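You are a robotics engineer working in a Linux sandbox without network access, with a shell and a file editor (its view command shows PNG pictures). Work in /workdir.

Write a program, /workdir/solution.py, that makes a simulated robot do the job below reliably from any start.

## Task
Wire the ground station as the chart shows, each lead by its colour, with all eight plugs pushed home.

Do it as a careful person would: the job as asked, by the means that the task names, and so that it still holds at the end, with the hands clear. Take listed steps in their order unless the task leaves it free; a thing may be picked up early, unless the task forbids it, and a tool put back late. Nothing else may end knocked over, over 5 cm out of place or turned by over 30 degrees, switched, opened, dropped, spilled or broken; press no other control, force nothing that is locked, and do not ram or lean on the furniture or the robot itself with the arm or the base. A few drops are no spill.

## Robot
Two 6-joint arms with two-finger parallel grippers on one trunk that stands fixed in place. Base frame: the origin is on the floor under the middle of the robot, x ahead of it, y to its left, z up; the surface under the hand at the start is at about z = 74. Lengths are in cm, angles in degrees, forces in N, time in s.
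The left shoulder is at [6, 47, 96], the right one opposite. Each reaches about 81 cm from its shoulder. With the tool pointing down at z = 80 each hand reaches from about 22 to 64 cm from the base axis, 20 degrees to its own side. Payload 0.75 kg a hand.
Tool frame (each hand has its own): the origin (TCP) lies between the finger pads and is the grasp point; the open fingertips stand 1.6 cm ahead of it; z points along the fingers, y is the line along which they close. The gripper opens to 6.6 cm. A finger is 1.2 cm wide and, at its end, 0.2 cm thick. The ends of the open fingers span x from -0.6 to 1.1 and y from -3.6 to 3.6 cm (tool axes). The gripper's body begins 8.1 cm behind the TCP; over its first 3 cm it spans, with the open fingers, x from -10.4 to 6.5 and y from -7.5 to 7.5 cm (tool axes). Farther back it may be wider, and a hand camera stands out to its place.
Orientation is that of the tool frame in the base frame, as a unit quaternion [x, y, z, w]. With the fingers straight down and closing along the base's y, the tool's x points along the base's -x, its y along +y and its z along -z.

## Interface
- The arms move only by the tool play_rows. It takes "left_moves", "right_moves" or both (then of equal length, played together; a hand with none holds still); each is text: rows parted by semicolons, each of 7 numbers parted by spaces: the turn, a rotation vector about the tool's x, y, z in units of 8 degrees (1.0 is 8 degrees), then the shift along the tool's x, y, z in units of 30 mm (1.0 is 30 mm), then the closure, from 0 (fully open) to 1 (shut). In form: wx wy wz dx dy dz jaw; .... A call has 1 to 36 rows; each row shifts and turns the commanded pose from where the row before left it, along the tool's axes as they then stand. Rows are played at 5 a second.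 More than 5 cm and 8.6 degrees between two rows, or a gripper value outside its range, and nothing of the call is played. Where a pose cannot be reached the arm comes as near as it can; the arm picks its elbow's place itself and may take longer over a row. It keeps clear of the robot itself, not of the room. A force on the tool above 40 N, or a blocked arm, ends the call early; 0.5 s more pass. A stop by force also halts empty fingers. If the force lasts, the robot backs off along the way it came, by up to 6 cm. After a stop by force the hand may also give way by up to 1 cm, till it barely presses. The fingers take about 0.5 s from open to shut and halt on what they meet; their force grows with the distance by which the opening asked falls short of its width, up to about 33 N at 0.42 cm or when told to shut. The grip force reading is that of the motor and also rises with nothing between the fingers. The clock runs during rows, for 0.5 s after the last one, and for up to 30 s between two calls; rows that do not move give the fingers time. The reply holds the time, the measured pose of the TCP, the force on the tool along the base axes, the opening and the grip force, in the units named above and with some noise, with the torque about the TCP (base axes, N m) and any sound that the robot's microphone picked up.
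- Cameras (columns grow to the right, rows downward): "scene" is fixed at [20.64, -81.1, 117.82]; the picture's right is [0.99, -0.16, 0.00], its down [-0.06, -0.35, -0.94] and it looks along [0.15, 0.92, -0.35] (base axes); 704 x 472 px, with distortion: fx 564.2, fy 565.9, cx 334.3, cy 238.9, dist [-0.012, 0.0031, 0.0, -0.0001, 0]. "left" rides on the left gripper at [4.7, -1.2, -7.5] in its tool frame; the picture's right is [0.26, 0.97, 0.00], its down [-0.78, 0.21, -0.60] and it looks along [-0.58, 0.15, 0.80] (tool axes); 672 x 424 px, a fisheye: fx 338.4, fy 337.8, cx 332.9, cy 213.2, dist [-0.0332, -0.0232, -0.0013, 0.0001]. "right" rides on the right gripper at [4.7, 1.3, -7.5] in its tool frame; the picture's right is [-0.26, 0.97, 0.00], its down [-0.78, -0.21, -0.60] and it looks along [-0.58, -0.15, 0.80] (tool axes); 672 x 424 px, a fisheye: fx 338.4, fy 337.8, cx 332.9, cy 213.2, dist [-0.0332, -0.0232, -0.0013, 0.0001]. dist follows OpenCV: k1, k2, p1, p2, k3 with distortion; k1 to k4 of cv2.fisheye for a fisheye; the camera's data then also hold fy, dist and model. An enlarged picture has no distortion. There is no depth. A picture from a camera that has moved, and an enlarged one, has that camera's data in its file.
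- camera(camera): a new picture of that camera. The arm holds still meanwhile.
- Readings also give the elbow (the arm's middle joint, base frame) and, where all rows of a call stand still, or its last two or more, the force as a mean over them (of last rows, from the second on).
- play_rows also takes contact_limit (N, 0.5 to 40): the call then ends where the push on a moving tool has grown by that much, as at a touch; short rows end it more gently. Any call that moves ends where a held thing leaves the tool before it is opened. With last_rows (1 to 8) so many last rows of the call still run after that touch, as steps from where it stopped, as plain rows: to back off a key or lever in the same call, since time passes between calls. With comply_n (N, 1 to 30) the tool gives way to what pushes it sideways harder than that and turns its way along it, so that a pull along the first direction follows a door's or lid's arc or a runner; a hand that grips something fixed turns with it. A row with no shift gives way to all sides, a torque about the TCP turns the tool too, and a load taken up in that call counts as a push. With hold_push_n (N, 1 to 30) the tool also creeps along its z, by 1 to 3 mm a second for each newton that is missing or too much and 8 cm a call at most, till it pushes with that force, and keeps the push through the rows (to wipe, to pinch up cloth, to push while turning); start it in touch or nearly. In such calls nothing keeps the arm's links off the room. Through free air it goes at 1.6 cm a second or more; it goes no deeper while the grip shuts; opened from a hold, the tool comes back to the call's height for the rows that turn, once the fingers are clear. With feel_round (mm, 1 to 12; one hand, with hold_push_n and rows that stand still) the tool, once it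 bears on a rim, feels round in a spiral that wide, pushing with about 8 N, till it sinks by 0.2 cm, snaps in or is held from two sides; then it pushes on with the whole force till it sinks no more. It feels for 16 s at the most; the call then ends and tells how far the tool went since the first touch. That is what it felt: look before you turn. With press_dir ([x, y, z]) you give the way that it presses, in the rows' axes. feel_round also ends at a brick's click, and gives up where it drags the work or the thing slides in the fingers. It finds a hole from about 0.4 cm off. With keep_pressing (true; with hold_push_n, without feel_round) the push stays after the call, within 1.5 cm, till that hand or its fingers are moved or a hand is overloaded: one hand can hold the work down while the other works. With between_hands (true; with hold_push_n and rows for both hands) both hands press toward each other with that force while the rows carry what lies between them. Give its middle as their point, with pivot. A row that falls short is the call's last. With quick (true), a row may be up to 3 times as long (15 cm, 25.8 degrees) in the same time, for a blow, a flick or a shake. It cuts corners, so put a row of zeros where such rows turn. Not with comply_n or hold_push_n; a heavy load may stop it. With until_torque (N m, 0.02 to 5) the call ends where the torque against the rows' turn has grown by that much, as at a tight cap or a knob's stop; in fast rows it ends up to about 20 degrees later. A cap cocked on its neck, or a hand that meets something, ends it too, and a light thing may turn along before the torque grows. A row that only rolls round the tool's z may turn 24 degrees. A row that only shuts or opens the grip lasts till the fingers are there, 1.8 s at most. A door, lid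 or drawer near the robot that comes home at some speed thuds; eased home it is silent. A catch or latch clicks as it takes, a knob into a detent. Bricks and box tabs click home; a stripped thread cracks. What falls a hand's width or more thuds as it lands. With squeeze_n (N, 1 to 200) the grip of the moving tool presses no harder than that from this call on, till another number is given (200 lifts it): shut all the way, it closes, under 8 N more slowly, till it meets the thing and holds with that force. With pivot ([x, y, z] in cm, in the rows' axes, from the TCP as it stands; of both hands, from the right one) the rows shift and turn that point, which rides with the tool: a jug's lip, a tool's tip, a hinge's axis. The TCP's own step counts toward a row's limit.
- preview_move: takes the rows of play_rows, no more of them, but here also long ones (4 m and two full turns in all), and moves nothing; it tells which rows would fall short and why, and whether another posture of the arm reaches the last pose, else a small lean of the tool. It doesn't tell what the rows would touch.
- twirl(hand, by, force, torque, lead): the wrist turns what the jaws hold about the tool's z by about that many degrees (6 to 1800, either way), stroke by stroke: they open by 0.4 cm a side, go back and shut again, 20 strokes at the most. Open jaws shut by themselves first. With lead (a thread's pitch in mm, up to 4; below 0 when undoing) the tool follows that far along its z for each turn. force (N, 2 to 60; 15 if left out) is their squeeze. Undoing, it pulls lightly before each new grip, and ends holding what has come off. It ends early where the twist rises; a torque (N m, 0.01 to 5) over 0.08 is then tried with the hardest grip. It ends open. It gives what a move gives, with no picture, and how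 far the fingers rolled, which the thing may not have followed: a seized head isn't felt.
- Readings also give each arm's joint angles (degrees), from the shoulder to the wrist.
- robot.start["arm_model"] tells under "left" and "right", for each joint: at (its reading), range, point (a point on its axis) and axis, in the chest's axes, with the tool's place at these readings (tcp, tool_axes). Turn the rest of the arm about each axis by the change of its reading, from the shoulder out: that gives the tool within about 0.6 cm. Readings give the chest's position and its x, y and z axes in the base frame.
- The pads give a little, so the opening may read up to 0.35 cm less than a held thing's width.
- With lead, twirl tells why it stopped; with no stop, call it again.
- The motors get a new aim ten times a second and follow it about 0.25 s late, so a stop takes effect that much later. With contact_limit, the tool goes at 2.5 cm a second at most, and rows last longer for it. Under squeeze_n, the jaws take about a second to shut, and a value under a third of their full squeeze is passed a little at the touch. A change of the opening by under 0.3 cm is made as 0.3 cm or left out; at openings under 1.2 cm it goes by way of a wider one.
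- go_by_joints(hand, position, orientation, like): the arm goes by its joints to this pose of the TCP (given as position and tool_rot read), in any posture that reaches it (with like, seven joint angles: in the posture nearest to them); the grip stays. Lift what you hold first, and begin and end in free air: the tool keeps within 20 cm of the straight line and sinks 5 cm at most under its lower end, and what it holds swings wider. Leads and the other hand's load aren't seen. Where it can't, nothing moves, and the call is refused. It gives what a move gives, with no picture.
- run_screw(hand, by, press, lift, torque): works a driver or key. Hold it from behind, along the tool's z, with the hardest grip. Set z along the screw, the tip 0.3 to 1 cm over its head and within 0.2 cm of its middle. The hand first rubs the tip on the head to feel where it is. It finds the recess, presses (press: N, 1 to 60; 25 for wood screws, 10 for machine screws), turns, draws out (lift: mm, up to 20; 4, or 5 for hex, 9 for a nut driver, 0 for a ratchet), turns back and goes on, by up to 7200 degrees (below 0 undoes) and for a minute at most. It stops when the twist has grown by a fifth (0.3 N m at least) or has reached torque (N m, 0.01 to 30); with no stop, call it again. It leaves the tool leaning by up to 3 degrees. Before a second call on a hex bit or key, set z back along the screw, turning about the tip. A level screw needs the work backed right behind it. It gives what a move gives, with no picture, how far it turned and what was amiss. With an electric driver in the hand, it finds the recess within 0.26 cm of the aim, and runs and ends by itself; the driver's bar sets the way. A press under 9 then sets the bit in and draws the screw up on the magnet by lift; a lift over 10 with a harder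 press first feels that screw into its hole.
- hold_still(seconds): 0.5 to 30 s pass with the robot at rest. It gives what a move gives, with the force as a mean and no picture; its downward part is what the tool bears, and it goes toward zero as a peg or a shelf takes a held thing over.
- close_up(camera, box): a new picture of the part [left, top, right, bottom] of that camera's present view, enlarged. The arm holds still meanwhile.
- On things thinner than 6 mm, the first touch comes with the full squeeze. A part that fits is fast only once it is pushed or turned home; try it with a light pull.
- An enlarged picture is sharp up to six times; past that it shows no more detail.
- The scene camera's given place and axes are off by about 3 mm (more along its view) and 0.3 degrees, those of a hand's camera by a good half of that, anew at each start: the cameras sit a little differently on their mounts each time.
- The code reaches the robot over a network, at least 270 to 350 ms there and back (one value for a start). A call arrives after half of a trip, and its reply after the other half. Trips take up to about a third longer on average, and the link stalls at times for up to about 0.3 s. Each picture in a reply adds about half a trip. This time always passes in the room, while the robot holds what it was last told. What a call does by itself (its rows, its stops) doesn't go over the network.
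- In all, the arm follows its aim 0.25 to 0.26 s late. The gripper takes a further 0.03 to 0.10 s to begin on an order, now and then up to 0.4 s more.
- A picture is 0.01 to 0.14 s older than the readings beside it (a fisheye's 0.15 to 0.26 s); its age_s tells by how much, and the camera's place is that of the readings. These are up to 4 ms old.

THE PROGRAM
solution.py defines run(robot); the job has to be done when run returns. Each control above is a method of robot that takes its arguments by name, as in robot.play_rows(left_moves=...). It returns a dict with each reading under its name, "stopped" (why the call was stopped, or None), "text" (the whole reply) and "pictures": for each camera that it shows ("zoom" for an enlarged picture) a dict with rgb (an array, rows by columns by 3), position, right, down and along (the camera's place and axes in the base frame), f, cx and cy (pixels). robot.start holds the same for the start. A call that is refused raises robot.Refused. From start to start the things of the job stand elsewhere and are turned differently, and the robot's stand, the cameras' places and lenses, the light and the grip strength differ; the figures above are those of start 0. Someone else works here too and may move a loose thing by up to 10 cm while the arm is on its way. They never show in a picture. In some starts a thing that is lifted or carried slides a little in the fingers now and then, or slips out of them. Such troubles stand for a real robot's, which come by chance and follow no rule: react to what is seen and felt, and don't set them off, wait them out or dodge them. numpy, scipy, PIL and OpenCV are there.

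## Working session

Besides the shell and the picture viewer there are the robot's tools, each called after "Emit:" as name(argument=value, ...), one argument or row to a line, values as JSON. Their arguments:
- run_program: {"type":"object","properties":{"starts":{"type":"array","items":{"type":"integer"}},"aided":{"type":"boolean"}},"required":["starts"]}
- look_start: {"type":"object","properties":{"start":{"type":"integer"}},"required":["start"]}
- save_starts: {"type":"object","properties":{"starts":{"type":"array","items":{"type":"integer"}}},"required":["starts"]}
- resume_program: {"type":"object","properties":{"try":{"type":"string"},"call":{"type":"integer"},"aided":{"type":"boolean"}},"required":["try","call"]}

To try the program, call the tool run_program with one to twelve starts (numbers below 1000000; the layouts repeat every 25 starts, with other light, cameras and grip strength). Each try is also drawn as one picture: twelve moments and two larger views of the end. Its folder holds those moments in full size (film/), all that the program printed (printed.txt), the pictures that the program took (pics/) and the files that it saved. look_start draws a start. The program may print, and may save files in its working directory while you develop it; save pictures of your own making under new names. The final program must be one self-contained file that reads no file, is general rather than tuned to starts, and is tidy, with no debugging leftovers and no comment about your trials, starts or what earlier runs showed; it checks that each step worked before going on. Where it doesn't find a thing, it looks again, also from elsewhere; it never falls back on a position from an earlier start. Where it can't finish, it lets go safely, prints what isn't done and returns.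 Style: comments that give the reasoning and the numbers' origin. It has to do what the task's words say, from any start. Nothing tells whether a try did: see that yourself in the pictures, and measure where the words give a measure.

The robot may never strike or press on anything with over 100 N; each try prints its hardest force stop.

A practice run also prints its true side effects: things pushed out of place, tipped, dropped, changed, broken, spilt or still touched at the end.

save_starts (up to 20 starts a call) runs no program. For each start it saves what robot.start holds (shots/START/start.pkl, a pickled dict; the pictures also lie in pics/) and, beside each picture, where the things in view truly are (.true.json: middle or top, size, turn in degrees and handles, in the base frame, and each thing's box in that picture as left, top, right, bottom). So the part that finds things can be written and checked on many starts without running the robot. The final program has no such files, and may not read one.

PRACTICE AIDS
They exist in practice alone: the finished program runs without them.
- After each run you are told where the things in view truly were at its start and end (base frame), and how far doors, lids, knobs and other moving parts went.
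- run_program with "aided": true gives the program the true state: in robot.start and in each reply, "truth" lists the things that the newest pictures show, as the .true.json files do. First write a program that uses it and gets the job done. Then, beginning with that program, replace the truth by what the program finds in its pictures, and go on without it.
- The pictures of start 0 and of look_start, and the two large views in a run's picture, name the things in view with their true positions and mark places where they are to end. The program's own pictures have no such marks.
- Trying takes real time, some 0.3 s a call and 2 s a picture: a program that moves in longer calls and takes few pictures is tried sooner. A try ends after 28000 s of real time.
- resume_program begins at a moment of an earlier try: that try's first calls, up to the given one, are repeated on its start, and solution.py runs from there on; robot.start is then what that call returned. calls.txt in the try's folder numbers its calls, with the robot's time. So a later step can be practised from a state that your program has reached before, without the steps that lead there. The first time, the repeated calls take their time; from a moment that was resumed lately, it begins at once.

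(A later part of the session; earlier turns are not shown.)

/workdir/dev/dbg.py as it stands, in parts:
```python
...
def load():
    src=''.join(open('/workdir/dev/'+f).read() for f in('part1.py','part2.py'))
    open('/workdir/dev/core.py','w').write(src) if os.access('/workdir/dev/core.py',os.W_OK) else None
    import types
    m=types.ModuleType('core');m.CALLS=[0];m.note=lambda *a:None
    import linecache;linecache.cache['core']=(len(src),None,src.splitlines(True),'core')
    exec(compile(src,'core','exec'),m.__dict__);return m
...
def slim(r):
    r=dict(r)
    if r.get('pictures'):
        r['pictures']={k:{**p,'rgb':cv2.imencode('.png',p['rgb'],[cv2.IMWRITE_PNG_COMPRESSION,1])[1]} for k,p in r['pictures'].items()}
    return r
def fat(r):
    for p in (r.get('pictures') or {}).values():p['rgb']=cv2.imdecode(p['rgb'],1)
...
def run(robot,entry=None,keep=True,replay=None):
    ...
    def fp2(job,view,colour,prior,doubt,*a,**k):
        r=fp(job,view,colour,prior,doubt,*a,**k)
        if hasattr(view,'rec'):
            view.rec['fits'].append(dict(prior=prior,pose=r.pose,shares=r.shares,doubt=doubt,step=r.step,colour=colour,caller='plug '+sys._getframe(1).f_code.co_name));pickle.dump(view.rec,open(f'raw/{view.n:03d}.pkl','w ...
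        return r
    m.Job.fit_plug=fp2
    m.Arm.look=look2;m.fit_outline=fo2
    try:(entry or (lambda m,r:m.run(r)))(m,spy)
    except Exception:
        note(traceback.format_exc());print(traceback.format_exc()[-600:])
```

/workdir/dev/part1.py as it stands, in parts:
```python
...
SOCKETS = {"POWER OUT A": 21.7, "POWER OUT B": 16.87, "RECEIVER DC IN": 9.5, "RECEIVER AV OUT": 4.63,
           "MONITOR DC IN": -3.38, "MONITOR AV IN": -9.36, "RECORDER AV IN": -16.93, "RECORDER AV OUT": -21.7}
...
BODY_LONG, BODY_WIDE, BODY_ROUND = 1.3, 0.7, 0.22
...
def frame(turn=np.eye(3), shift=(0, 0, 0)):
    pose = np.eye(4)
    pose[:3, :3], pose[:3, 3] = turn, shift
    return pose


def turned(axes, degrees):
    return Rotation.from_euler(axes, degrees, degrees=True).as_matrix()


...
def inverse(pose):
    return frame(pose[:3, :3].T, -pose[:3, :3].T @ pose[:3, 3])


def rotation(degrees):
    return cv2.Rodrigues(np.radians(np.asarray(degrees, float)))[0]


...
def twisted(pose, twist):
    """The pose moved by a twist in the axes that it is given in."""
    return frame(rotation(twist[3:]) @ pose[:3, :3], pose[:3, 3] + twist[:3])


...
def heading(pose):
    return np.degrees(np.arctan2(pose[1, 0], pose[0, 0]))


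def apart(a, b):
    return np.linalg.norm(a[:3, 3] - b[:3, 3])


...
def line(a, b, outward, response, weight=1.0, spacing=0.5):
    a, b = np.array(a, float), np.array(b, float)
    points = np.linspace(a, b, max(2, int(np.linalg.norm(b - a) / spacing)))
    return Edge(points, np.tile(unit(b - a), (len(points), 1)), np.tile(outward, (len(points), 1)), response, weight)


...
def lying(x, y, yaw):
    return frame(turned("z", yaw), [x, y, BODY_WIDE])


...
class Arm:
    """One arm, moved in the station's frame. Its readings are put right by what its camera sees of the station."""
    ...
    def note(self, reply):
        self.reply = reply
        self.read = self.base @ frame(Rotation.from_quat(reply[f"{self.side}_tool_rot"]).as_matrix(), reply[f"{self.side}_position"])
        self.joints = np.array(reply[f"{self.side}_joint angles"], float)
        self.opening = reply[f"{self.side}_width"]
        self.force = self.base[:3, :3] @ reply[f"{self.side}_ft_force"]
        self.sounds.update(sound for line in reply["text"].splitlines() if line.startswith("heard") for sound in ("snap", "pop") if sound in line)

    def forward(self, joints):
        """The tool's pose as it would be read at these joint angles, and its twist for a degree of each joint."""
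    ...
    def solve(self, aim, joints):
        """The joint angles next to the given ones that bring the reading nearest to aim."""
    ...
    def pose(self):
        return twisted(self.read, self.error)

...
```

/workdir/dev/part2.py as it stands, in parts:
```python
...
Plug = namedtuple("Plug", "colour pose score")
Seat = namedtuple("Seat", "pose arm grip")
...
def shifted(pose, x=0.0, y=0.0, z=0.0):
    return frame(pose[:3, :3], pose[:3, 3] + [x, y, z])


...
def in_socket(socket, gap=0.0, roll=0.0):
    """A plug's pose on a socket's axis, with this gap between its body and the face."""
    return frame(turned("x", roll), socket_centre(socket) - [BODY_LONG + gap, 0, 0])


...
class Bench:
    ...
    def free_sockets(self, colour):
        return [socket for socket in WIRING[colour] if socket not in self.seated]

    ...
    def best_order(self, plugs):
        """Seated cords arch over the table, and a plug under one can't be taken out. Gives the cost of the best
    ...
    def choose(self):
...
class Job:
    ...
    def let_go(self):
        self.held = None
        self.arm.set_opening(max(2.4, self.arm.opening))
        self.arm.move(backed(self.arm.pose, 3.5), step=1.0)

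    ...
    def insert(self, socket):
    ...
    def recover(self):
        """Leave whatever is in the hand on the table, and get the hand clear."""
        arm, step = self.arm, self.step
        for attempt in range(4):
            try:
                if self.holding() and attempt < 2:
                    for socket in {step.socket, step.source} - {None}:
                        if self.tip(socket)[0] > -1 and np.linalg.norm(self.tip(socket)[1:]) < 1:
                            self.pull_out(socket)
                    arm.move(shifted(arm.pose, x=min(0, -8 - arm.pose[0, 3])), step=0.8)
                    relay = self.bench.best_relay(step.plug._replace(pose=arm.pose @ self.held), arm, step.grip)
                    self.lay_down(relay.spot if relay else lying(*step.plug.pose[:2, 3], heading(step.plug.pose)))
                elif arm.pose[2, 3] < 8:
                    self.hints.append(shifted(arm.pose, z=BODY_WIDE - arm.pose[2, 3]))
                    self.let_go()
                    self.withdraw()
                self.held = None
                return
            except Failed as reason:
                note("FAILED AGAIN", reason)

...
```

```bash
cd /workdir/dev; python - <<'E'
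s=open('part1.py').read()
s=s.replace('''sound for line in reply["text"].splitlines() if line.startswith("heard") for sound in ("snap", "pop") if sound in line)''','''sound for sound in ("snap", "pop") if sound in (reply.get("heard") or ""))''')
open('part1.py','w').write(s)
s=open('part2.py').read()
s=s.replace('''                elif arm.pose[2, 3] < 8:
                    self.hints.append(shifted(arm.pose, z=BODY_WIDE - arm.pose[2, 3]))
''','''                elif self.held is not None or arm.pose[2, 3] < 7:
                    self.hints.append(shifted(arm.pose, z=BODY_WIDE - arm.pose[2, 3]))
''').replace('''                self.held = None
                return
''','''                return
''')
open('part2.py','w').write(s)
E
cat > t_plan.py <<'E'
import sys;sys.path.insert(0,'/workdir/dev')
import dbg,pickle,numpy as np,time,json
m=dbg.load();m.note=lambda *a:None;m.SHOW=lambda *a:None
class R:Refused=Exception
for n in map(int,sys.argv[1:]) if sys.argv[1:] else range(25):
    r=R();r.start=pickle.load(open(f'/workdir/shots/{n}/start.pkl','rb'));job=m.Job(r);b=job.bench;base=job.arms[0].base
    T=[t for t in json.load(open(f'/workdir/shots/{n}/pics/000_scene.true.json'))['things'] if 'plug' in t['name']]
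    if len(T)!=8:print(n,'only',len(T));continue
    for t,c in zip(T,['red']*2+['black']*2+['yellow']*2+['white']*2):
        P=base@m.frame(m.turned('z',t['yaw']+90),t['centre']);b.loose.append(m.Plug(c,m.lying(*P[:2,3],m.heading(P)),1))
    out=[];t0=time.time()
    for _ in range(14):
        if not b.loose:break
        before=b.best_order(b.loose)[3];s=b.choose()
        if s is None:out.append('NONE');break
        k=[i for i,p in enumerate(b.loose) if p is s.plug][0];b.loose.pop(k)
        tag=f'{s.plug.colour[0]}{s.plug.pose[1,3]:.0f}{s.arm.side[0].upper()}'+(f'!{before[k]:.1f}' if before[k]>0.05 else '')
        if s.socket:b.seated[s.socket]=m.Seat(m.in_socket(s.socket),s.arm,s.grip);out.append(tag+f'>{m.SOCKETS[s.socket]:.0f}'+(f'({s.cost:.0f})' if s.cost>4 else ''))
        else:b.loose.append(s.plug._replace(pose=s.spot));out.append('['+tag+f'>{s.spot[0,3]:.0f},{s.spot[1,3]:.0f}]')
    print(n,' '.join(out),round(time.time()-t0,1))
E
python t_plan.py
```

```text
0 r9L>17 r2R>10 y-5R>5 [y-12R>-11,-3] w-16R>-9 w-23R>-22 y-3R>-17 b23L!0.1>-3(6) b30L>22 2.3
1 [b15L>-17,4] r8L>17 r1L>10 [y-11R>-17,-6] w-20R>-9 w-26R>-22 y-4L>5 y-6R>-17 b22L>22 b4L>-3 11.6
2 [b17L>-19,4] r9L>17 r3L>10 w-19R>-22 y-9R>-17 w-12R>-9 y-2R>5 b23L>22 b4R>-3 5.7
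3 b20L>22 [b14L>-17,4] r8L>17 r2R>10 [y-11R>-21,-8] [y-4R>-17,-2] b4R>-3 w-16R>-9 w-23R>-22 y-8R>-17 y-2R>5 16.9
4 [b19L>-17,4] r9L>17 r2L>10 [y-11R>-17,-4] w-18R>-9 w-25R>-22 y-5R>-17 y-4R>5 b26L>22 b4R>-3 8.5
5 w-14R>-9 w-19R>-22 y1R>-17 [r4R>-21,4] y8R>5 b21L>22 b14L>-3(6) r11L>17 r4L>10 3.6
6 w-16R>-9 w-23R>-22 y1R>-17 y8L>5 b15L>-3(5) r13L>10 r20L>17 b21L!0.1>22 0.5
7 [b14R>-21,4] r10R>17 b21L>22 r5R>10 [y-4R>-17,-3] b4R>-3 y-10R>5 w-15R>-9 w-21R>-22 y-3R>-17 9.1
8 [w-18R>-21,-12] y-1R>-17 b20L>-3(5) r10L>17 r3R>10 b26L>22 y-8R>5 w-26R>-22 w-12R>-9 5.7
9 [r5R>-21,8] y-5R>5 y-12R>-17 b16L>22 r12L>17 b9R>-3 r8R>10 w-20R>-9 w-26R>-22 5.6
10 [b18L>-19,6] r9L>17 r3L>10 [y-10R>-19,-4] w-16R>-9 w-23R>-22 y-3R>5 y-4R>-17 b25L>22 b6R>-3 10.3
11 [r6L>-11,18] y-8R>5 w-15R>-9(36) w-20R>-22 y-1R>-17 r12L>10 b17L>-3 r18L>17 b24L>22 9.9
12 r7L>10 y-10R>5 w-19R>-9 y-3R>-17 w-26R>-22 b19L>-3(4) r14L!0.1>17 b26L>22 0.5
13 [b19L>-19,4] r10L>17 r3R>10 [y-10R>-15,-6] w-19R>-9 w-25R>-22 y-3R>5 y-6R>-17 b25L>22 b4R>-3 12.6
14 [b16R>-19,4] r10L>17 r5R>10(4) [y-8R>-11,-4] w-15R>-9 w-22R>-22 y-2R>5 y-4R>-17 b23L>22 b4R>-3 16.8
15 b20L>22 r10L>17 r3R>10 y-6R>5 [b27L>-19,6] w-20R>-22 y-13R>-17 w-27R>-9 b6R>-3 1.3
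16 [b16L>-19,3] r9L>17 r2L>10 [y-11R>-21,-6] w-17R>-9 w-24R>-22 y-4R>5 y-6R>-17 b22L>22 b3R>-3 12.0
17 [b18L>-21,6] r12L>17 r5L>10 [y-9R>-9,-4] w-19R>-9 w-26R>-22 y-2R>5 y-4R>-17 b25L>22 b6R>-3 13.0
18 b16L>22 [b9R>-19,4] [r9R>-11,0] r3R>17(5) r0R>10 [y-9R>-11,-3] w-12R>-9 w-20R>-22 y-2R>5 y-3R>-17 b4R>-3 13.2
19 [r5R>-15,18] y-11R>5 w-17R>-9 y-4R>-17 w-23R>-22 r12R>10 [b18L>-21,6] r18L>17 b24L>22 b6R>-3 10.2
20 [b14L>-19,4] r8L>17 r1L>10 [y-12R>-15,-6] [y-5R>-9,-2] w-18R>-9 w-24R>-22 y-6R>-17 y-2R>5 b21L>22 b4R>-3 19.1
21 [r7R>-21,4] [y-7R>-21,-8] w-15R>-9 w-21R>-22 y-0L>5 y-8R>-17 [b17L>-13,9] r13L>17 b24L>22 b9R>-3 r4L>10 35.9
22 [b18R>-21,4] r10R>17 r2R>10 w-17R>-9 w-23R>-22 y1R>-17 y5R>5 b24L>22 b4R>-3 10.0
23 r13L>17 r6L>10 y-10R>5 w-18R>-9 y-3R>-17 w-24R>-22 b21L>-3(7) b28L>22 0.6
24 [b15L>-19,4] r9L>17 r3L>10 [y-12R>-21,-6] [y-5R>-13,-2] w-17R>-9 w-23R>-22 y-6R>-17 y-2R>5 b22L>22 b4R>-3 19.8
```

Emit:
run_program(
  starts=[0,1,3,7,11,14,18,21],
)

```text
start 0: the program ran to its end; ended at 20 s after 8 calls; force stops 0; side effects: none; picture: runs/016_start0/film.png
truly, at the start (base frame, cm): power lead middle [30.9, -4.9, 74.3]; power plug middle [40.1, 2.8, 74.7], turned -68.0 degrees; power plug middle [42.8, -3.8, 74.7], turned -68.0 degrees; power lead middle [34.1, 20.7, 74.3]; power plug middle [45.6, 24.3, 74.7], turned -90.0 degrees; power plug middle [45.5, 17.1, 74.7], turned -90.0 degrees; video lead middle [34.8, -17.4, 74.3]; video plug middle [45.4, -11.1, 74.7], turned -76.0 degrees; video plug middle [47.1, -18.1, 74.7], turned -76.0 degrees; video lead middle [27.2, -22.3, 74.4]; video plug middle [39.5, -22.4, 74.7], turned -107.0 degrees; video plug middle [37.4, -29.3, 74.7], turned -107.0 degrees; propeller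 carton middle [42.0, 36.0, 74.9], turned -6.0 degrees; wiring chart middle [72.3, 5.7, 87.3], turned -84.0 degrees
truly, at the end (base frame, cm): power lead middle [30.9, -4.9, 74.3]; power plug middle [40.1, 2.8, 74.7], turned -68.0 degrees; power plug middle [42.8, -3.8, 74.7], turned -68.0 degrees; power lead middle [34.1, 20.7, 74.3]; power plug middle [45.6, 24.3, 74.7], turned -90.0 degrees; power plug middle [45.5, 17.1, 74.7], turned -90.0 degrees; video lead middle [34.8, -17.4, 74.3]; video plug middle [45.4, -11.1, 74.7], turned -76.0 degrees; video plug middle [47.1, -18.1, 74.7], turned -76.0 degrees; video lead middle [27.2, -22.3, 74.4]; video plug middle [39.5, -22.4, 74.7], turned -107.0 degrees; video plug middle [37.4, -29.3, 74.7], turned -107.0 degrees; propeller carton middle [42.0, 36.0, 74.9], turned -6.0 degrees; wiring chart middle [72.3, 5.7, 87.3], turned -84.0 degrees; brown pizza-style box right side middle [41.8, 46.4, 74.1], turned to 0.0 degrees (shut 90.0, open 0.0); brown pizza-style box right back ear middle [50.9, 46.5, 74.1], turned to 0.0 degrees (shut 90.0, open 0.0)
truly, parts that move: brown pizza-style box right front ear turns from 90 (shut) to 0 (open) degrees: -0 at the start, -0 to -0 on the way, -0 at the end; brown pizza-style box right side turns from 90 (shut) to 0 (open) degrees: 0 at the start, 0 to 0 on the way, 0 at the end; brown pizza-style box wall top turns from 90 (shut) to 0 (open) degrees: -0 at the start, -0 to -0 on the way, -0 at the end; brown pizza-style box right back ear turns from 90 (shut) to 0 (open) degrees: 0 at the start, 0 to 0 on the way, 0 at the end
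mera) @ pose, spread(0.4, 0.4, 0.15, 5, 3, 4), reaches=(0.5, 0.3, 0.2, 0.1, 0.06))
                 ~~~~~~~~~~~~~^^^^^^^^^^^^^^^^^^^^^^^^^^^^^^^^^^^^^^^^^^^^^^^^^^^^^^^^^^^^^^^^^^^^^^^^^^^^^^^^^^^^^^^^^^^^^^^^^^^^^^^^^^^^^^^
  File "/workdir/dev/dbg.py", line 74, in fp2
    view.rec['fits'].append(dict(prior=prior,pose=r.pose,shares=r.shares,doubt=doubt,step=r.step,colour=colour,caller='plug '+sys._getframe(1).f_code.co_name));pickle.dump(view.rec,open(f'raw/{view.n:03d}.pkl','wb'))
                                                  ^^^^^^
AttributeError: 'tuple' object has no attribute 'pose'

start 1: the program ran to its end; ended at 38 s after 13 calls; force stops 0; side effects: none; picture: runs/016_start1/film.png
truly, at the start (base frame, cm): power lead middle [27.8, 9.8, 74.3]; power plug middle [39.7, 8.0, 74.7], turned -116.0 degrees; power plug middle [36.5, 1.6, 74.7], turned -116.0 degrees; power lead middle [26.9, 21.7, 74.3]; power plug middle [38.9, 22.3, 74.7], turned -105.0 degrees; power plug middle [37.1, 15.4, 74.7], turned -105.0 degrees; video lead middle [27.1, -4.3, 74.3]; video plug middle [39.3, -3.6, 74.7], turned -104.0 degrees; video plug middle [37.5, -10.6, 74.7], turned -104.0 degrees; video lead middle [29.2, -27.5, 74.3]; video plug middle [38.1, -19.1, 74.7], turned -64.0 degrees; video plug middle [41.3, -25.5, 74.7], turned -64.0 degrees; propeller carton middle [37.0, 41.0, 74.9], turned -6.0 degrees; wiring chart middle [66.6, 13.6, 87.3], turned -90.0 degrees
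truly, at the end (base frame, cm): power lead middle [27.8, 9.8, 74.3]; power plug middle [39.7, 8.0, 74.7], turned -116.0 degrees; power plug middle [36.5, 1.6, 74.7], turned -116.0 degrees; power lead middle [26.9, 21.7, 74.3]; power plug middle [38.9, 22.3, 74.7], turned -105.0 degrees; power plug middle [37.1, 15.4, 74.7], turned -105.0 degrees; video lead middle [27.1, -4.3, 74.3]; video plug middle [39.3, -3.6, 74.7], turned -104.0 degrees; video plug middle [37.5, -10.6, 74.7], turned -104.0 degrees; video lead middle [29.2, -27.5, 74.3]; video plug middle [38.1, -19.1, 74.7], turned -64.0 degrees; video plug middle [41.3, -25.5, 74.7], turned -64.0 degrees; propeller carton middle [37.0, 41.0, 74.9], turned -6.0 degrees; wiring chart middle [66.6, 13.6, 87.3], turned -90.0 degrees; brown pizza-style box right side middle [36.8, 51.4, 74.1], turned to 0.0 degrees (shut 90.0, open 0.0); brown pizza-style box right back ear middle [45.9, 51.5, 74.1], turned to 0.0 degrees (shut 90.0, open 0.0)
truly, parts that move: brown pizza-style box right front ear turns from 90 (shut) to 0 (open) degrees: -0 at the start, -0 to -0 on the way, -0 at the end; brown pizza-style box right side turns from 90 (shut) to 0 (open) degrees: 0 at the start, 0 to 0 on the way, 0 at the end; brown pizza-style box right back ear turns from 90 (shut) to 0 (open) degrees: 0 at the start, 0 to 0 on the way, 0 at the end
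mera) @ pose, spread(0.4, 0.4, 0.15, 5, 3, 4), reaches=(0.5, 0.3, 0.2, 0.1, 0.06))
                 ~~~~~~~~~~~~~^^^^^^^^^^^^^^^^^^^^^^^^^^^^^^^^^^^^^^^^^^^^^^^^^^^^^^^^^^^^^^^^^^^^^^^^^^^^^^^^^^^^^^^^^^^^^^^^^^^^^^^^^^^^^^^
  File "/workdir/dev/dbg.py", line 74, in fp2
    view.rec['fits'].append(dict(prior=prior,pose=r.pose,shares=r.shares,doubt=doubt,step=r.step,colour=colour,caller='plug '+sys._getframe(1).f_code.co_name));pickle.dump(view.rec,open(f'raw/{view.n:03d}.pkl','wb'))
                                                  ^^^^^^
AttributeError: 'tuple' object has no attribute 'pose'

start 3: the program ran to its end; ended at 42 s after 14 calls; force stops 0; side effects: none; picture: runs/016_start3/film.png
truly, at the start (base frame, cm): power lead middle [33.6, -3.8, 74.3]; power plug middle [43.4, 3.1, 74.7], turned -72.0 degrees; power plug middle [45.6, -3.7, 74.7], turned -72.0 degrees; power lead middle [27.8, 18.2, 74.3]; power plug middle [39.4, 15.0, 74.7], turned -123.0 degrees; power plug middle [35.5, 9.0, 74.7], turned -123.0 degrees; video lead middle [32.4, -13.9, 74.3]; video plug middle [43.7, -9.1, 74.7], turned -84.0 degrees; video plug middle [44.4, -16.3, 74.7], turned -84.0 degrees; video lead middle [25.9, -22.0, 74.3]; video plug middle [38.2, -21.4, 74.7], turned -104.0 degrees; video plug middle [36.4, -28.4, 74.7], turned -104.0 degrees; propeller carton middle [42.0, 36.0, 74.9], turned -6.0 degrees
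truly, at the end (base frame, cm): power lead middle [33.6, -3.8, 74.3]; power plug middle [43.4, 3.1, 74.7], turned -72.0 degrees; power plug middle [45.6, -3.7, 74.7], turned -72.0 degrees; power lead middle [27.8, 18.2, 74.3]; power plug middle [39.4, 15.0, 74.7], turned -123.0 degrees; power plug middle [35.5, 9.0, 74.7], turned -123.0 degrees; video lead middle [32.4, -13.9, 74.3]; video plug middle [43.7, -9.1, 74.7], turned -84.0 degrees; video plug middle [44.4, -16.3, 74.7], turned -84.0 degrees; video lead middle [25.9, -22.0, 74.3]; video plug middle [38.2, -21.4, 74.7], turned -104.0 degrees; video plug middle [36.4, -28.4, 74.7], turned -104.0 degrees; propeller carton middle [42.0, 36.0, 74.9], turned -6.0 degrees; brown pizza-style box right front ear middle [32.6, 46.4, 74.1], turned to -0.0 degrees (shut 90.0, open 0.0); brown pizza-style box right side middle [41.8, 46.4, 74.1], turned to 0.0 degrees (shut 90.0, open 0.0); brown pizza-style box right back ear middle [50.9, 46.5, 74.1], turned to 0.0 degrees (shut 90.0, open 0.0)
truly, parts that move: brown pizza-style box right front ear turns from 90 (shut) to 0 (open) degrees: -0 at the start, -0 to -0 on the way, -0 at the end; brown pizza-style box right side turns from 90 (shut) to 0 (open) degrees: 0 at the start, 0 to 0 on the way, 0 at the end; brown pizza-style box wall top turns from 90 (shut) to 0 (open) degrees: -0 at the start, -0 to -0 on the way, -0 at the end; brown pizza-style box right back ear turns from 90 (shut) to 0 (open) degrees: 0 at the start, 0 to 0 on the way, 0 at the end
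mera) @ pose, spread(0.4, 0.4, 0.15, 5, 3, 4), reaches=(0.5, 0.3, 0.2, 0.1, 0.06))
                 ~~~~~~~~~~~~~^^^^^^^^^^^^^^^^^^^^^^^^^^^^^^^^^^^^^^^^^^^^^^^^^^^^^^^^^^^^^^^^^^^^^^^^^^^^^^^^^^^^^^^^^^^^^^^^^^^^^^^^^^^^^^^
  File "/workdir/dev/dbg.py", line 74, in fp2
    view.rec['fits'].append(dict(prior=prior,pose=r.pose,shares=r.shares,doubt=doubt,step=r.step,colour=colour,caller='plug '+sys._getframe(1).f_code.co_name));pickle.dump(view.rec,open(f'raw/{view.n:03d}.pkl','wb'))
                                                  ^^^^^^
AttributeError: 'tuple' object has no attribute 'pose'

start 7: the program ran to its end; ended at 51 s after 20 calls; force stops 0; side effects: none; picture: runs/016_start7/film.png
truly, at the start (base frame, cm): power lead middle [36.3, -13.4, 74.4]; power plug middle [45.8, -6.1, 74.7], turned -68.0 degrees; power plug middle [47.6, -11.2, 74.7], turned -61.0 degrees; power lead middle [34.5, 7.5, 74.3]; power plug middle [46.4, 5.1, 74.7], turned -118.0 degrees; power plug middle [42.9, -1.2, 74.7], turned -119.0 degrees; video lead middle [39.0, -19.5, 74.4]; video plug middle [52.0, -19.7, 74.7], turned -102.0 degrees; video plug middle [48.2, -26.2, 74.7], turned -102.0 degrees; video lead middle [31.2, -39.4, 74.3]; video plug middle [39.8, -30.7, 74.7], turned -62.0 degrees; video plug middle [43.2, -37.0, 74.7], turned -62.0 degrees; propeller carton middle [47.0, 26.0, 74.9], turned -6.0 degrees
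truly, at the end (base frame, cm): power lead middle [36.3, -13.4, 74.4]; power plug middle [45.8, -6.1, 74.7], turned -68.0 degrees; power plug middle [47.6, -11.2, 74.7], turned -61.0 degrees; power lead middle [34.5, 7.5, 74.3]; power plug middle [46.4, 5.1, 74.7], turned -118.0 degrees; power plug middle [42.9, -1.2, 74.7], turned -119.0 degrees; video lead middle [39.0, -19.5, 74.4]; video plug middle [52.0, -19.7, 74.7], turned -102.0 degrees; video plug middle [48.2, -26.2, 74.7], turned -102.0 degrees; video lead middle [31.2, -39.4, 74.3]; video plug middle [39.8, -30.7, 74.7], turned -62.0 degrees; video plug middle [43.2, -37.0, 74.7], turned -62.0 degrees; propeller carton middle [47.0, 26.0, 74.9], turned -6.0 degrees; brown pizza-style box right side middle [46.8, 36.4, 74.1], turned to 0.0 degrees (shut 90.0, open 0.0); brown pizza-style box right front ear middle [37.6, 36.4, 74.1], turned to -0.0 degrees (shut 90.0, open 0.0); brown pizza-style box right back ear middle [55.9, 36.5, 74.1], turned to 0.0 degrees (shut 90.0, open 0.0)
truly, parts that move: brown pizza-style box right front ear turns from 90 (shut) to 0 (open) degrees: -0 at the start, -0 to -0 on the way, -0 at the end; brown pizza-style box inner wall turns from 90 (shut) to 0 (open) degrees: -0 at the start, -0 to -0 on the way, -0 at the end; brown pizza-style box wall top turns from 90 (shut) to 0 (open) degrees: -0 at the start, -0 to -0 on the way, -0 at the end; brown pizza-style box front wall turns from 90 (shut) to 0 (open) degrees: -0 at the start, -0 to -0 on the way, -0 at the end; brown pizza-style box right side turns from 90 (shut) to 0 (open) degrees: 0 at the start, 0 to 0 on the way, 0 at the end; brown pizza-style box right back ear turns from 90 (shut) to 0 (open) degrees: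 0 at the start, 0 to 0 on the way, 0 at the end
mera) @ pose, spread(0.4, 0.4, 0.15, 5, 3, 4), reaches=(0.5, 0.3, 0.2, 0.1, 0.06))
                 ~~~~~~~~~~~~~^^^^^^^^^^^^^^^^^^^^^^^^^^^^^^^^^^^^^^^^^^^^^^^^^^^^^^^^^^^^^^^^^^^^^^^^^^^^^^^^^^^^^^^^^^^^^^^^^^^^^^^^^^^^^^^
  File "/workdir/dev/dbg.py", line 74, in fp2
    view.rec['fits'].append(dict(prior=prior,pose=r.pose,shares=r.shares,doubt=doubt,step=r.step,colour=colour,caller='plug '+sys._getframe(1).f_code.co_name));pickle.dump(view.rec,open(f'raw/{view.n:03d}.pkl','wb'))
                                                  ^^^^^^
AttributeError: 'tuple' object has no attribute 'pose'

start 11: the program ran to its end; ended at 26 s after 11 calls; force stops 0; side effects: none; picture: runs/016_start11/film.png
truly, at the start (base frame, cm): power lead middle [29.4, 9.3, 74.3]; power plug middle [41.2, 7.3, 74.7], turned -117.0 degrees; power plug middle [38.0, 0.8, 74.7], turned -117.0 degrees; power lead middle [35.7, 19.6, 74.3]; power plug middle [47.8, 18.6, 74.7], turned -112.0 degrees; power plug middle [45.0, 11.9, 74.7], turned -112.0 degrees; video lead middle [29.6, -5.2, 74.3]; video plug middle [41.8, -6.5, 74.7], turned -113.0 degrees; video plug middle [39.0, -13.1, 74.7], turned -113.0 degrees; video lead middle [35.5, -16.3, 74.3]; video plug middle [47.5, -20.0, 74.7], turned -130.0 degrees; video plug middle [42.9, -25.6, 74.7], turned -130.0 degrees; propeller carton middle [42.0, 36.0, 74.9], turned -6.0 degrees
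truly, at the end (base frame, cm): power lead middle [29.4, 9.3, 74.3]; power plug middle [41.2, 7.3, 74.7], turned -117.0 degrees; power plug middle [38.0, 0.8, 74.7], turned -117.0 degrees; power lead middle [35.7, 19.6, 74.3]; power plug middle [47.8, 18.6, 74.7], turned -112.0 degrees; power plug middle [45.0, 11.9, 74.7], turned -112.0 degrees; video lead middle [29.6, -5.2, 74.3]; video plug middle [41.8, -6.5, 74.7], turned -113.0 degrees; video plug middle [39.0, -13.1, 74.7], turned -113.0 degrees; video lead middle [35.5, -16.3, 74.3]; video plug middle [47.5, -20.0, 74.7], turned -130.0 degrees; video plug middle [42.9, -25.6, 74.7], turned -130.0 degrees; propeller carton middle [42.0, 36.0, 74.9], turned -6.0 degrees; brown pizza-style box right front ear middle [32.6, 46.4, 74.1], turned to -0.0 degrees (shut 90.0, open 0.0); brown pizza-style box right side middle [41.8, 46.4, 74.1], turned to 0.0 degrees (shut 90.0, open 0.0); brown pizza-style box wall top middle [30.0, 57.5, 74.1], turned to -0.0 degrees (shut 90.0, open 0.0)
truly, parts that move: brown pizza-style box right front ear turns from 90 (shut) to 0 (open) degrees: -0 at the start, -0 to -0 on the way, -0 at the end; brown pizza-style box right side turns from 90 (shut) to 0 (open) degrees: 0 at the start, 0 to 0 on the way, 0 at the end; brown pizza-style box wall top turns from 90 (shut) to 0 (open) degrees: -0 at the start, -0 to -0 on the way, -0 at the end; brown pizza-style box inner wall turns from 90 (shut) to 0 (open) degrees: -0 at the start, -0 to -0 on the way, -0 at the end
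mera) @ pose, spread(0.4, 0.4, 0.15, 5, 3, 4), reaches=(0.5, 0.3, 0.2, 0.1, 0.06))
                 ~~~~~~~~~~~~~^^^^^^^^^^^^^^^^^^^^^^^^^^^^^^^^^^^^^^^^^^^^^^^^^^^^^^^^^^^^^^^^^^^^^^^^^^^^^^^^^^^^^^^^^^^^^^^^^^^^^^^^^^^^^^^
  File "/workdir/dev/dbg.py", line 74, in fp2
    view.rec['fits'].append(dict(prior=prior,pose=r.pose,shares=r.shares,doubt=doubt,step=r.step,colour=colour,caller='plug '+sys._getframe(1).f_code.co_name));pickle.dump(view.rec,open(f'raw/{view.n:03d}.pkl','wb'))
                                                  ^^^^^^
AttributeError: 'tuple' object has no attribute 'pose'

start 14: the program ran to its end; ended at 33 s after 9 calls; force stops 0; side effects: none; picture: runs/016_start14/film.png
truly, at the start (base frame, cm): power lead middle [31.8, -7.3, 76.4]; power plug middle [39.5, 0.3, 74.7], turned -79.0 degrees; power plug middle [43.8, -5.2, 74.9], turned 11.0 degrees; power lead middle [29.0, 5.8, 74.3]; power plug middle [38.5, 13.3, 74.7], turned -69.0 degrees; power plug middle [41.0, 6.6, 74.7], turned -69.0 degrees; video lead middle [32.8, -12.9, 74.3]; video plug middle [45.6, -12.0, 74.7], turned -96.0 degrees; video plug middle [42.9, -18.2, 74.7], turned -101.0 degrees; video lead middle [29.4, -29.6, 74.3]; video plug middle [40.8, -24.8, 74.7], turned -84.0 degrees; video plug middle [41.5, -32.0, 74.7], turned -84.0 degrees; propeller carton middle [42.0, 31.0, 74.9], turned -6.0 degrees
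truly, at the end (base frame, cm): power lead middle [31.8, -7.3, 76.4]; power plug middle [39.5, 0.3, 74.7], turned -79.0 degrees; power plug middle [43.8, -5.2, 74.9], turned 11.0 degrees; power lead middle [29.0, 5.8, 74.3]; power plug middle [38.5, 13.3, 74.7], turned -69.0 degrees; power plug middle [41.0, 6.6, 74.7], turned -69.0 degrees; video lead middle [32.8, -12.9, 74.3]; video plug middle [45.6, -12.0, 74.7], turned -96.0 degrees; video plug middle [42.9, -18.2, 74.7], turned -101.0 degrees; video lead middle [29.4, -29.6, 74.3]; video plug middle [40.8, -24.8, 74.7], turned -84.0 degrees; video plug middle [41.5, -32.0, 74.7], turned -84.0 degrees; propeller carton middle [42.0, 31.0, 74.9], turned -6.0 degrees; brown pizza-style box right front ear middle [32.6, 41.4, 74.1], turned to -0.0 degrees (shut 90.0, open 0.0); brown pizza-style box right side middle [41.8, 41.4, 74.1], turned to 0.0 degrees (shut 90.0, open 0.0); brown pizza-style box wall top middle [30.0, 52.5, 74.1], turned to -0.0 degrees (shut 90.0, open 0.0)
truly, parts that move: brown pizza-style box right front ear turns from 90 (shut) to 0 (open) degrees: -0 at the start, -0 to -0 on the way, -0 at the end; brown pizza-style box right side turns from 90 (shut) to 0 (open) degrees: 0 at the start, 0 to 0 on the way, 0 at the end; brown pizza-style box wall top turns from 90 (shut) to 0 (open) degrees: -0 at the start, -0 to -0 on the way, -0 at the end
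mera) @ pose, spread(0.4, 0.4, 0.15, 5, 3, 4), reaches=(0.5, 0.3, 0.2, 0.1, 0.06))
                 ~~~~~~~~~~~~~^^^^^^^^^^^^^^^^^^^^^^^^^^^^^^^^^^^^^^^^^^^^^^^^^^^^^^^^^^^^^^^^^^^^^^^^^^^^^^^^^^^^^^^^^^^^^^^^^^^^^^^^^^^^^^^
  File "/workdir/dev/dbg.py", line 74, in fp2
    view.rec['fits'].append(dict(prior=prior,pose=r.pose,shares=r.shares,doubt=doubt,step=r.step,colour=colour,caller='plug '+sys._getframe(1).f_code.co_name));pickle.dump(view.rec,open(f'raw/{view.n:03d}.pkl','wb'))
                                                  ^^^^^^
AttributeError: 'tuple' object has no attribute 'pose'

start 18: the program ran to its end; ended at 36 s after 16 calls; force stops 0; side effects: none; picture: runs/016_start18/film.png
truly, at the start (base frame, cm): power lead middle [38.5, -14.9, 74.3]; power plug middle [46.7, -6.2, 74.7], turned -61.0 degrees; power plug middle [50.3, -12.5, 74.7], turned -61.0 degrees; power lead middle [29.2, 0.1, 74.2]; power plug middle [41.2, 0.7, 74.7], turned -104.0 degrees; power plug middle [39.4, -6.2, 74.7], turned -104.0 degrees; video lead middle [38.0, -20.0, 74.5]; video plug middle [50.3, -17.0, 74.7], turned -91.0 degrees; video plug middle [49.2, -24.0, 74.7], turned -88.0 degrees; video lead middle [39.2, -30.7, 74.3]; video plug middle [51.1, -27.7, 74.7], turned -93.0 degrees; video plug middle [50.7, -34.9, 74.7], turned -93.0 degrees; propeller carton middle [47.0, 26.0, 74.9], turned -6.0 degrees; brown pizza-style box right front ear middle [37.6, 36.4, 74.1], turned to -0.0 degrees (shut 90.0, open 0.0); brown pizza-style box right side middle [46.8, 36.4, 74.1], turned to 0.0 degrees (shut 90.0, open 0.0); brown pizza-style box right back ear middle [55.9, 36.5, 74.1], turned to 0.0 degrees (shut 90.0, open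 0.0)
truly, at the end (base frame, cm): power lead middle [38.5, -14.9, 74.3]; power plug middle [46.7, -6.2, 74.7], turned -61.0 degrees; power plug middle [50.3, -12.5, 74.7], turned -61.0 degrees; power lead middle [29.2, 0.1, 74.2]; power plug middle [41.2, 0.7, 74.7], turned -104.0 degrees; power plug middle [39.4, -6.2, 74.7], turned -104.0 degrees; video lead middle [38.0, -20.0, 74.5]; video plug middle [50.3, -17.0, 74.7], turned -91.0 degrees; video plug middle [49.2, -24.0, 74.7], turned -88.0 degrees; video lead middle [39.2, -30.7, 74.3]; video plug middle [51.1, -27.7, 74.7], turned -93.0 degrees; video plug middle [50.7, -34.9, 74.7], turned -93.0 degrees; propeller carton middle [47.0, 26.0, 74.9], turned -6.0 degrees; brown pizza-style box right front ear middle [37.6, 36.4, 74.1], turned to -0.0 degrees (shut 90.0, open 0.0); brown pizza-style box right side middle [46.8, 36.4, 74.1], turned to 0.0 degrees (shut 90.0, open 0.0); brown pizza-style box right back ear middle [55.9, 36.5, 74.1], turned to 0.0 degrees (shut 90.0, open 0.0)
truly, parts that move: brown pizza-style box right front ear turns from 90 (shut) to 0 (open) degrees: -0 at the start, -0 to -0 on the way, -0 at the end; brown pizza-style box right side turns from 90 (shut) to 0 (open) degrees: 0 at the start, 0 to 0 on the way, 0 at the end; brown pizza-style box right back ear turns from 90 (shut) to 0 (open) degrees: 0 at the start, 0 to 0 on the way, 0 at the end; brown pizza-style box inner wall turns from 90 (shut) to 0 (open) degrees: -0 at the start, -0 to -0 on the way, -0 at the end; brown pizza-style box wall top turns from 90 (shut) to 0 (open) degrees: -0 at the start, -0 to -0 on the way, -0 at the end; brown pizza-style box front wall turns from 90 (shut) to 0 (open) degrees: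 -0 at the start, -0 to -0 on the way, -0 at the end
mera) @ pose, spread(0.4, 0.4, 0.15, 5, 3, 4), reaches=(0.5, 0.3, 0.2, 0.1, 0.06))
                 ~~~~~~~~~~~~~^^^^^^^^^^^^^^^^^^^^^^^^^^^^^^^^^^^^^^^^^^^^^^^^^^^^^^^^^^^^^^^^^^^^^^^^^^^^^^^^^^^^^^^^^^^^^^^^^^^^^^^^^^^^^^^
  File "/workdir/dev/dbg.py", line 74, in fp2
    view.rec['fits'].append(dict(prior=prior,pose=r.pose,shares=r.shares,doubt=doubt,step=r.step,colour=colour,caller='plug '+sys._getframe(1).f_code.co_name));pickle.dump(view.rec,open(f'raw/{view.n:03d}.pkl','wb'))
                                                  ^^^^^^
AttributeError: 'tuple' object has no attribute 'pose'

start 21: the program ran to its end; ended at 54 s after 21 calls; force stops 0; side effects: none; picture: runs/016_start21/film.png
truly, at the start (base frame, cm): power lead middle [30.2, 5.2, 74.4]; power plug middle [42.7, 8.4, 74.7], turned -93.0 degrees; power plug middle [40.5, 2.5, 74.7], turned -80.0 degrees; power lead middle [27.5, 13.6, 74.3]; power plug middle [37.8, 19.8, 74.7], turned -76.0 degrees; power plug middle [39.5, 12.8, 74.7], turned -76.0 degrees; video lead middle [31.8, -3.5, 74.4]; video plug middle [43.4, -5.1, 74.7], turned -116.0 degrees; video plug middle [41.2, -12.0, 74.7], turned -118.0 degrees; video lead middle [34.0, -26.1, 74.3]; video plug middle [44.2, -19.2, 74.7], turned -73.0 degrees; video plug middle [46.3, -26.1, 74.7], turned -73.0 degrees; propeller carton middle [42.0, 36.0, 74.9], turned -6.0 degrees
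truly, at the end (base frame, cm): power lead middle [30.2, 5.2, 74.4]; power plug middle [42.7, 8.4, 74.7], turned -93.0 degrees; power plug middle [40.5, 2.5, 74.7], turned -80.0 degrees; power lead middle [27.5, 13.6, 74.3]; power plug middle [37.8, 19.8, 74.7], turned -76.0 degrees; power plug middle [39.5, 12.8, 74.7], turned -76.0 degrees; video lead middle [31.8, -3.5, 74.4]; video plug middle [43.4, -5.1, 74.7], turned -116.0 degrees; video plug middle [41.2, -12.0, 74.7], turned -118.0 degrees; video lead middle [34.0, -26.1, 74.3]; video plug middle [44.2, -19.2, 74.7], turned -73.0 degrees; video plug middle [46.3, -26.1, 74.7], turned -73.0 degrees; propeller carton middle [42.0, 36.0, 74.9], turned -6.0 degrees; brown pizza-style box right front ear middle [32.6, 46.4, 74.1], turned to -0.0 degrees (shut 90.0, open 0.0); brown pizza-style box right side middle [41.8, 46.4, 74.1], turned to 0.0 degrees (shut 90.0, open 0.0); brown pizza-style box wall top middle [30.0, 57.5, 74.1], turned to -0.0 degrees (shut 90.0, open 0.0)
truly, parts that move: brown pizza-style box right front ear turns from 90 (shut) to 0 (open) degrees: -0 at the start, -0 to -0 on the way, -0 at the end; brown pizza-style box right side turns from 90 (shut) to 0 (open) degrees: 0 at the start, 0 to 0 on the way, 0 at the end; brown pizza-style box wall top turns from 90 (shut) to 0 (open) degrees: -0 at the start, -0 to -0 on the way, -0 at the end; brown pizza-style box inner wall turns from 90 (shut) to 0 (open) degrees: -0 at the start, -0 to -0 on the way, -0 at the end; brown pizza-style box right back ear turns from 90 (shut) to 0 (open) degrees: 0 at the start, 0 to 0 on the way, 0 at the end
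mera) @ pose, spread(0.4, 0.4, 0.15, 5, 3, 4), reaches=(0.5, 0.3, 0.2, 0.1, 0.06))
                 ~~~~~~~~~~~~~^^^^^^^^^^^^^^^^^^^^^^^^^^^^^^^^^^^^^^^^^^^^^^^^^^^^^^^^^^^^^^^^^^^^^^^^^^^^^^^^^^^^^^^^^^^^^^^^^^^^^^^^^^^^^^^
  File "/workdir/dev/dbg.py", line 74, in fp2
    view.rec['fits'].append(dict(prior=prior,pose=r.pose,shares=r.shares,doubt=doubt,step=r.step,colour=colour,caller='plug '+sys._getframe(1).f_code.co_name));pickle.dump(view.rec,open(f'raw/{view.n:03d}.pkl','wb'))
                                                  ^^^^^^
AttributeError: 'tuple' object has no attribute 'pose'
```

```bash
cd /workdir/dev; python - <<'E'
s=open('dbg.py').read()
s=s.replace("        r=fp(job,view,colour,prior,doubt,*a,**k)\n","        both=fp(job,view,colour,prior,doubt,*a,**k);r=both[0]\n")
s=s.replace("        return r\n    m.Job.fit_plug=fp2","        return both\n    m.Job.fit_plug=fp2")
s=s.replace("print(traceback.format_exc()[-600:])","print('CRASH')")
open('dbg.py','w').write(s)
E
cat > mock.py <<'E'
"""kinematic mock with stale pictures and random troubles: catches plain errors"""
import sys,os,pickle,json,random;sys.path.insert(0,'/workdir/dev')
import dbg,numpy as np,cv2
from scipy.spatial.transform import Rotation
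n=int(sys.argv[1]);trouble=float(sys.argv[2]);random.seed(n)
os.makedirs(f'/tmp/mock{n}',exist_ok=True);os.chdir(f'/tmp/mock{n}')
class R:
    class Refused(Exception):pass
    def __init__(s):
        s.start=pickle.load(open(f'/workdir/shots/{n}/start.pkl','rb'));s.now={k:v for k,v in s.start.items() if k not in('pictures','arm_model')};s.job=None;s.push=0
    def reply(s,**k):return {**s.now,'stopped':None,'text':'','pictures':{},**k}
    def play_rows(s,contact_limit=None,**k):
        (name,text),=k.items();h=name.split('_')[0];m=s.m
        P=m.frame(Rotation.from_quat(s.now[h+'_tool_rot']).as_matrix(),s.now[h+'_position'])
        P=getattr(s,h,P)
        for row in text.split(';'):
            r=np.array(row.split(),float);assert np.linalg.norm(r[:3])*8<8.6 and np.linalg.norm(r[3:6])*3<5 and 0<=r[6]<=1,r
            P=P@m.frame(m.rotation(r[:3]*8),r[3:6]*3)
        arm=[a for a in s.job.arms if a.side==h][0];setattr(s,h,P)
        j=arm.solve(arm.base@P,arm.joints);P=m.inverse(arm.base)@m.twisted(arm.base@P,-arm.forward(j)[1][:,:3]@arm.lag)
        s.now.update({h+'_tool_rot':Rotation.from_matrix(P[:3,:3]).as_quat(),h+'_position':P[:3,3],h+'_joint angles':list(j),h+'_width':max(1.28,6.6*(1-r[6]))})
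        caller=[f.name for f in __import__('traceback').extract_stack()]
        if 'push' in caller and random.random()<0.5:return s.reply(heard='snap')
        if random.random()<trouble/10:setattr(s,h,P);return s.reply(stopped='mock stop',heard='pop')
        return s.reply()
    def camera(s,camera):return s.reply(pictures={camera:s.start['pictures'][camera]})
    def close_up(s,camera,box):return s.reply(pictures={'zoom':s.start['pictures'][camera]})
    def go_by_joints(s,**k):raise s.Refused('mock')
r=R()
def entry(m,spy):
    r.m=m;init=m.Job.__init__;sp=m.Job.spot_plugs;fp=m.Job.fit_plug;co=m.Job.carry_out;ca=m.Job.cord_across;world=[]
    def init2(job,robot):
        init(job,robot);r.job=job
        T=[t for t in json.load(open(f'/workdir/shots/{n}/pics/000_scene.true.json'))['things'] if 'plug' in t['name']]
        for t,c in zip(T,['red']*2+['black']*2+['yellow']*2+['white']*2):
            P=job.arms[0].base@m.frame(m.turned('z',t['yaw']+90),t['centre']);world.append(m.Plug(c,m.lying(*P[:2,3],m.heading(P)),1))
    def sp2(job):
        sp(job);job.bench.loose=[]
        for c in m.WIRING:job.bench.loose+=[p._replace() for p in world if p.colour==c][:len(job.bench.free_sockets(c))]
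    def fp2(job,view,colour,prior,doubt,*a,**k):
        f,_=fp(job,view,colour,prior,doubt);return f._replace(pose=prior,step=np.eye(6)[0]*(-0.6 if random.random()<trouble else 0)),0.9
    def co2(job,step):
        co(job,step)
        if not step.source:
            p=min([p for p in world if p.colour==step.plug.colour],key=lambda p:m.apart(p.pose,step.plug.pose));world[:]=[q for q in world if q is not p]+[p]
        else:p=[p for p in world if p.colour==step.plug.colour][-1]
        if step.spot is not None:world[:]=[p._replace(pose=step.spot)]+[q for q in world if q is not p]
    def ca2(job,*a):
        ca(job,*a);return random.choice(list(job.bench.seated)) if job.bench.seated and random.random()<trouble else None
    m.Job.__init__,m.Job.spot_plugs,m.Job.fit_plug,m.Job.carry_out,m.Job.cord_across=init2,sp2,fp2,co2,ca2
    m.Arm.learn=lambda *a:None
    m.run(spy)
dbg.run(r,entry,keep=True)
os.system('grep -E "=====|FAILED|END" log.txt | cut -c1-100|tail -%s; grep -A40 Traceback log.txt | tail -12'%(sys.argv[3] if sys.argv[3:] else 3))
E
(timeout 500 python mock.py 1 0 14 > /tmp/m1.txt 2>&1 &  timeout 500 python mock.py 3 0.1 40 > /tmp/m2.txt 2>&1; wait); cat /tmp/m1.txt /tmp/m2.txt
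```

```text
[349] FAILED the plug sits badly in the fingers
[357] ===== black [-7.12 21.85] left 25 POWER OUT A
[364] FAILED the plug sits badly in the fingers
[372] ===== black [-7.12 21.85] left 15 POWER OUT A
[379] FAILED the plug sits badly in the fingers
[387] ===== black [-7.12 21.85] left 25 POWER OUT A
[394] FAILED the plug sits badly in the fingers
[402] ===== black [-7.12 21.85] left 15 POWER OUT A
[409] FAILED the plug sits badly in the fingers
[417] ===== black [-7.12 21.85] left 25 POWER OUT A
[424] FAILED the plug sits badly in the fingers
[432] ===== black [-7.12 21.85] left 15 [-21.    4.5]
[446] ===== black [-21.    4.5] left 35 POWER OUT A
[494] END 8
[56] FAILED the plug sits badly in the fingers
[64] ===== black [-10.78  20.25] left 15 POWER OUT A
[71] FAILED the plug sits badly in the fingers
[79] ===== black [-10.78  20.25] left 25 POWER OUT A
[86] FAILED the plug sits badly in the fingers
[94] ===== black [-10.78  20.25] left 15 POWER OUT A
[101] FAILED the plug sits badly in the fingers
[109] ===== black [-10.78  20.25] left 25 POWER OUT A
[116] FAILED the plug sits badly in the fingers
[124] ===== black [-10.78  20.25] left 15 [-21.   6.]
[138] ===== black [-14.67  14.24] left 25 [-17.   10.5]
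[152] ===== black [-17.   10.5] left 35 POWER OUT A
[177] ===== red [-6.75  8.36] left 25 POWER OUT B
[184] FAILED the plug sits badly in the fingers
[192] ===== red [-6.75  8.36] left 15 POWER OUT B
[199] FAILED the plug sits badly in the fingers
[207] ===== red [-6.75  8.36] left 35 POWER OUT B
[211] FAILED a cord runs over the plug
[214] ===== black POWER OUT A left 35 [-21.   0.]
[232] ===== red [-6.75  8.36] left 25 POWER OUT B
[239] FAILED the plug sits badly in the fingers
[247] ===== red [-6.75  8.36] left 15 POWER OUT B
[254] FAILED the plug sits badly in the fingers
[262] ===== red [-6.75  8.36] left 35 POWER OUT B
[287] ===== red [-4.54  1.56] right 25 RECEIVER DC IN
[295] FAILED mock stop
[305] ===== red POWER OUT B left 35 POWER OUT B
[334] ===== red [-4.54  1.56] right 35 RECEIVER DC IN
[358] ===== yellow [ -5.71 -11.04] right 25 [-19.  -6.]
[362] FAILED a cord runs over the plug
[365] ===== red POWER OUT B left 35 [-9. 18.]
[384] ===== red [-9. 18.] left 35 POWER OUT B
[420] ===== yellow [ -5.71 -11.04] right 15 [-19.  -6.]
[435] ===== yellow [-6.43 -3.84] right 25 RECEIVER AV OUT
[460] ===== white [-11.9  -16.15] right 25 MONITOR AV IN
[467] FAILED the plug sits badly in the fingers
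[475] ===== white [-11.9  -16.15] right 15 MONITOR AV IN
[501] ===== white [-13.69 -23.16] right 15 RECORDER AV OUT
[524] ===== white RECORDER AV OUT right 15 RECORDER AV OUT
[563] END 5
```

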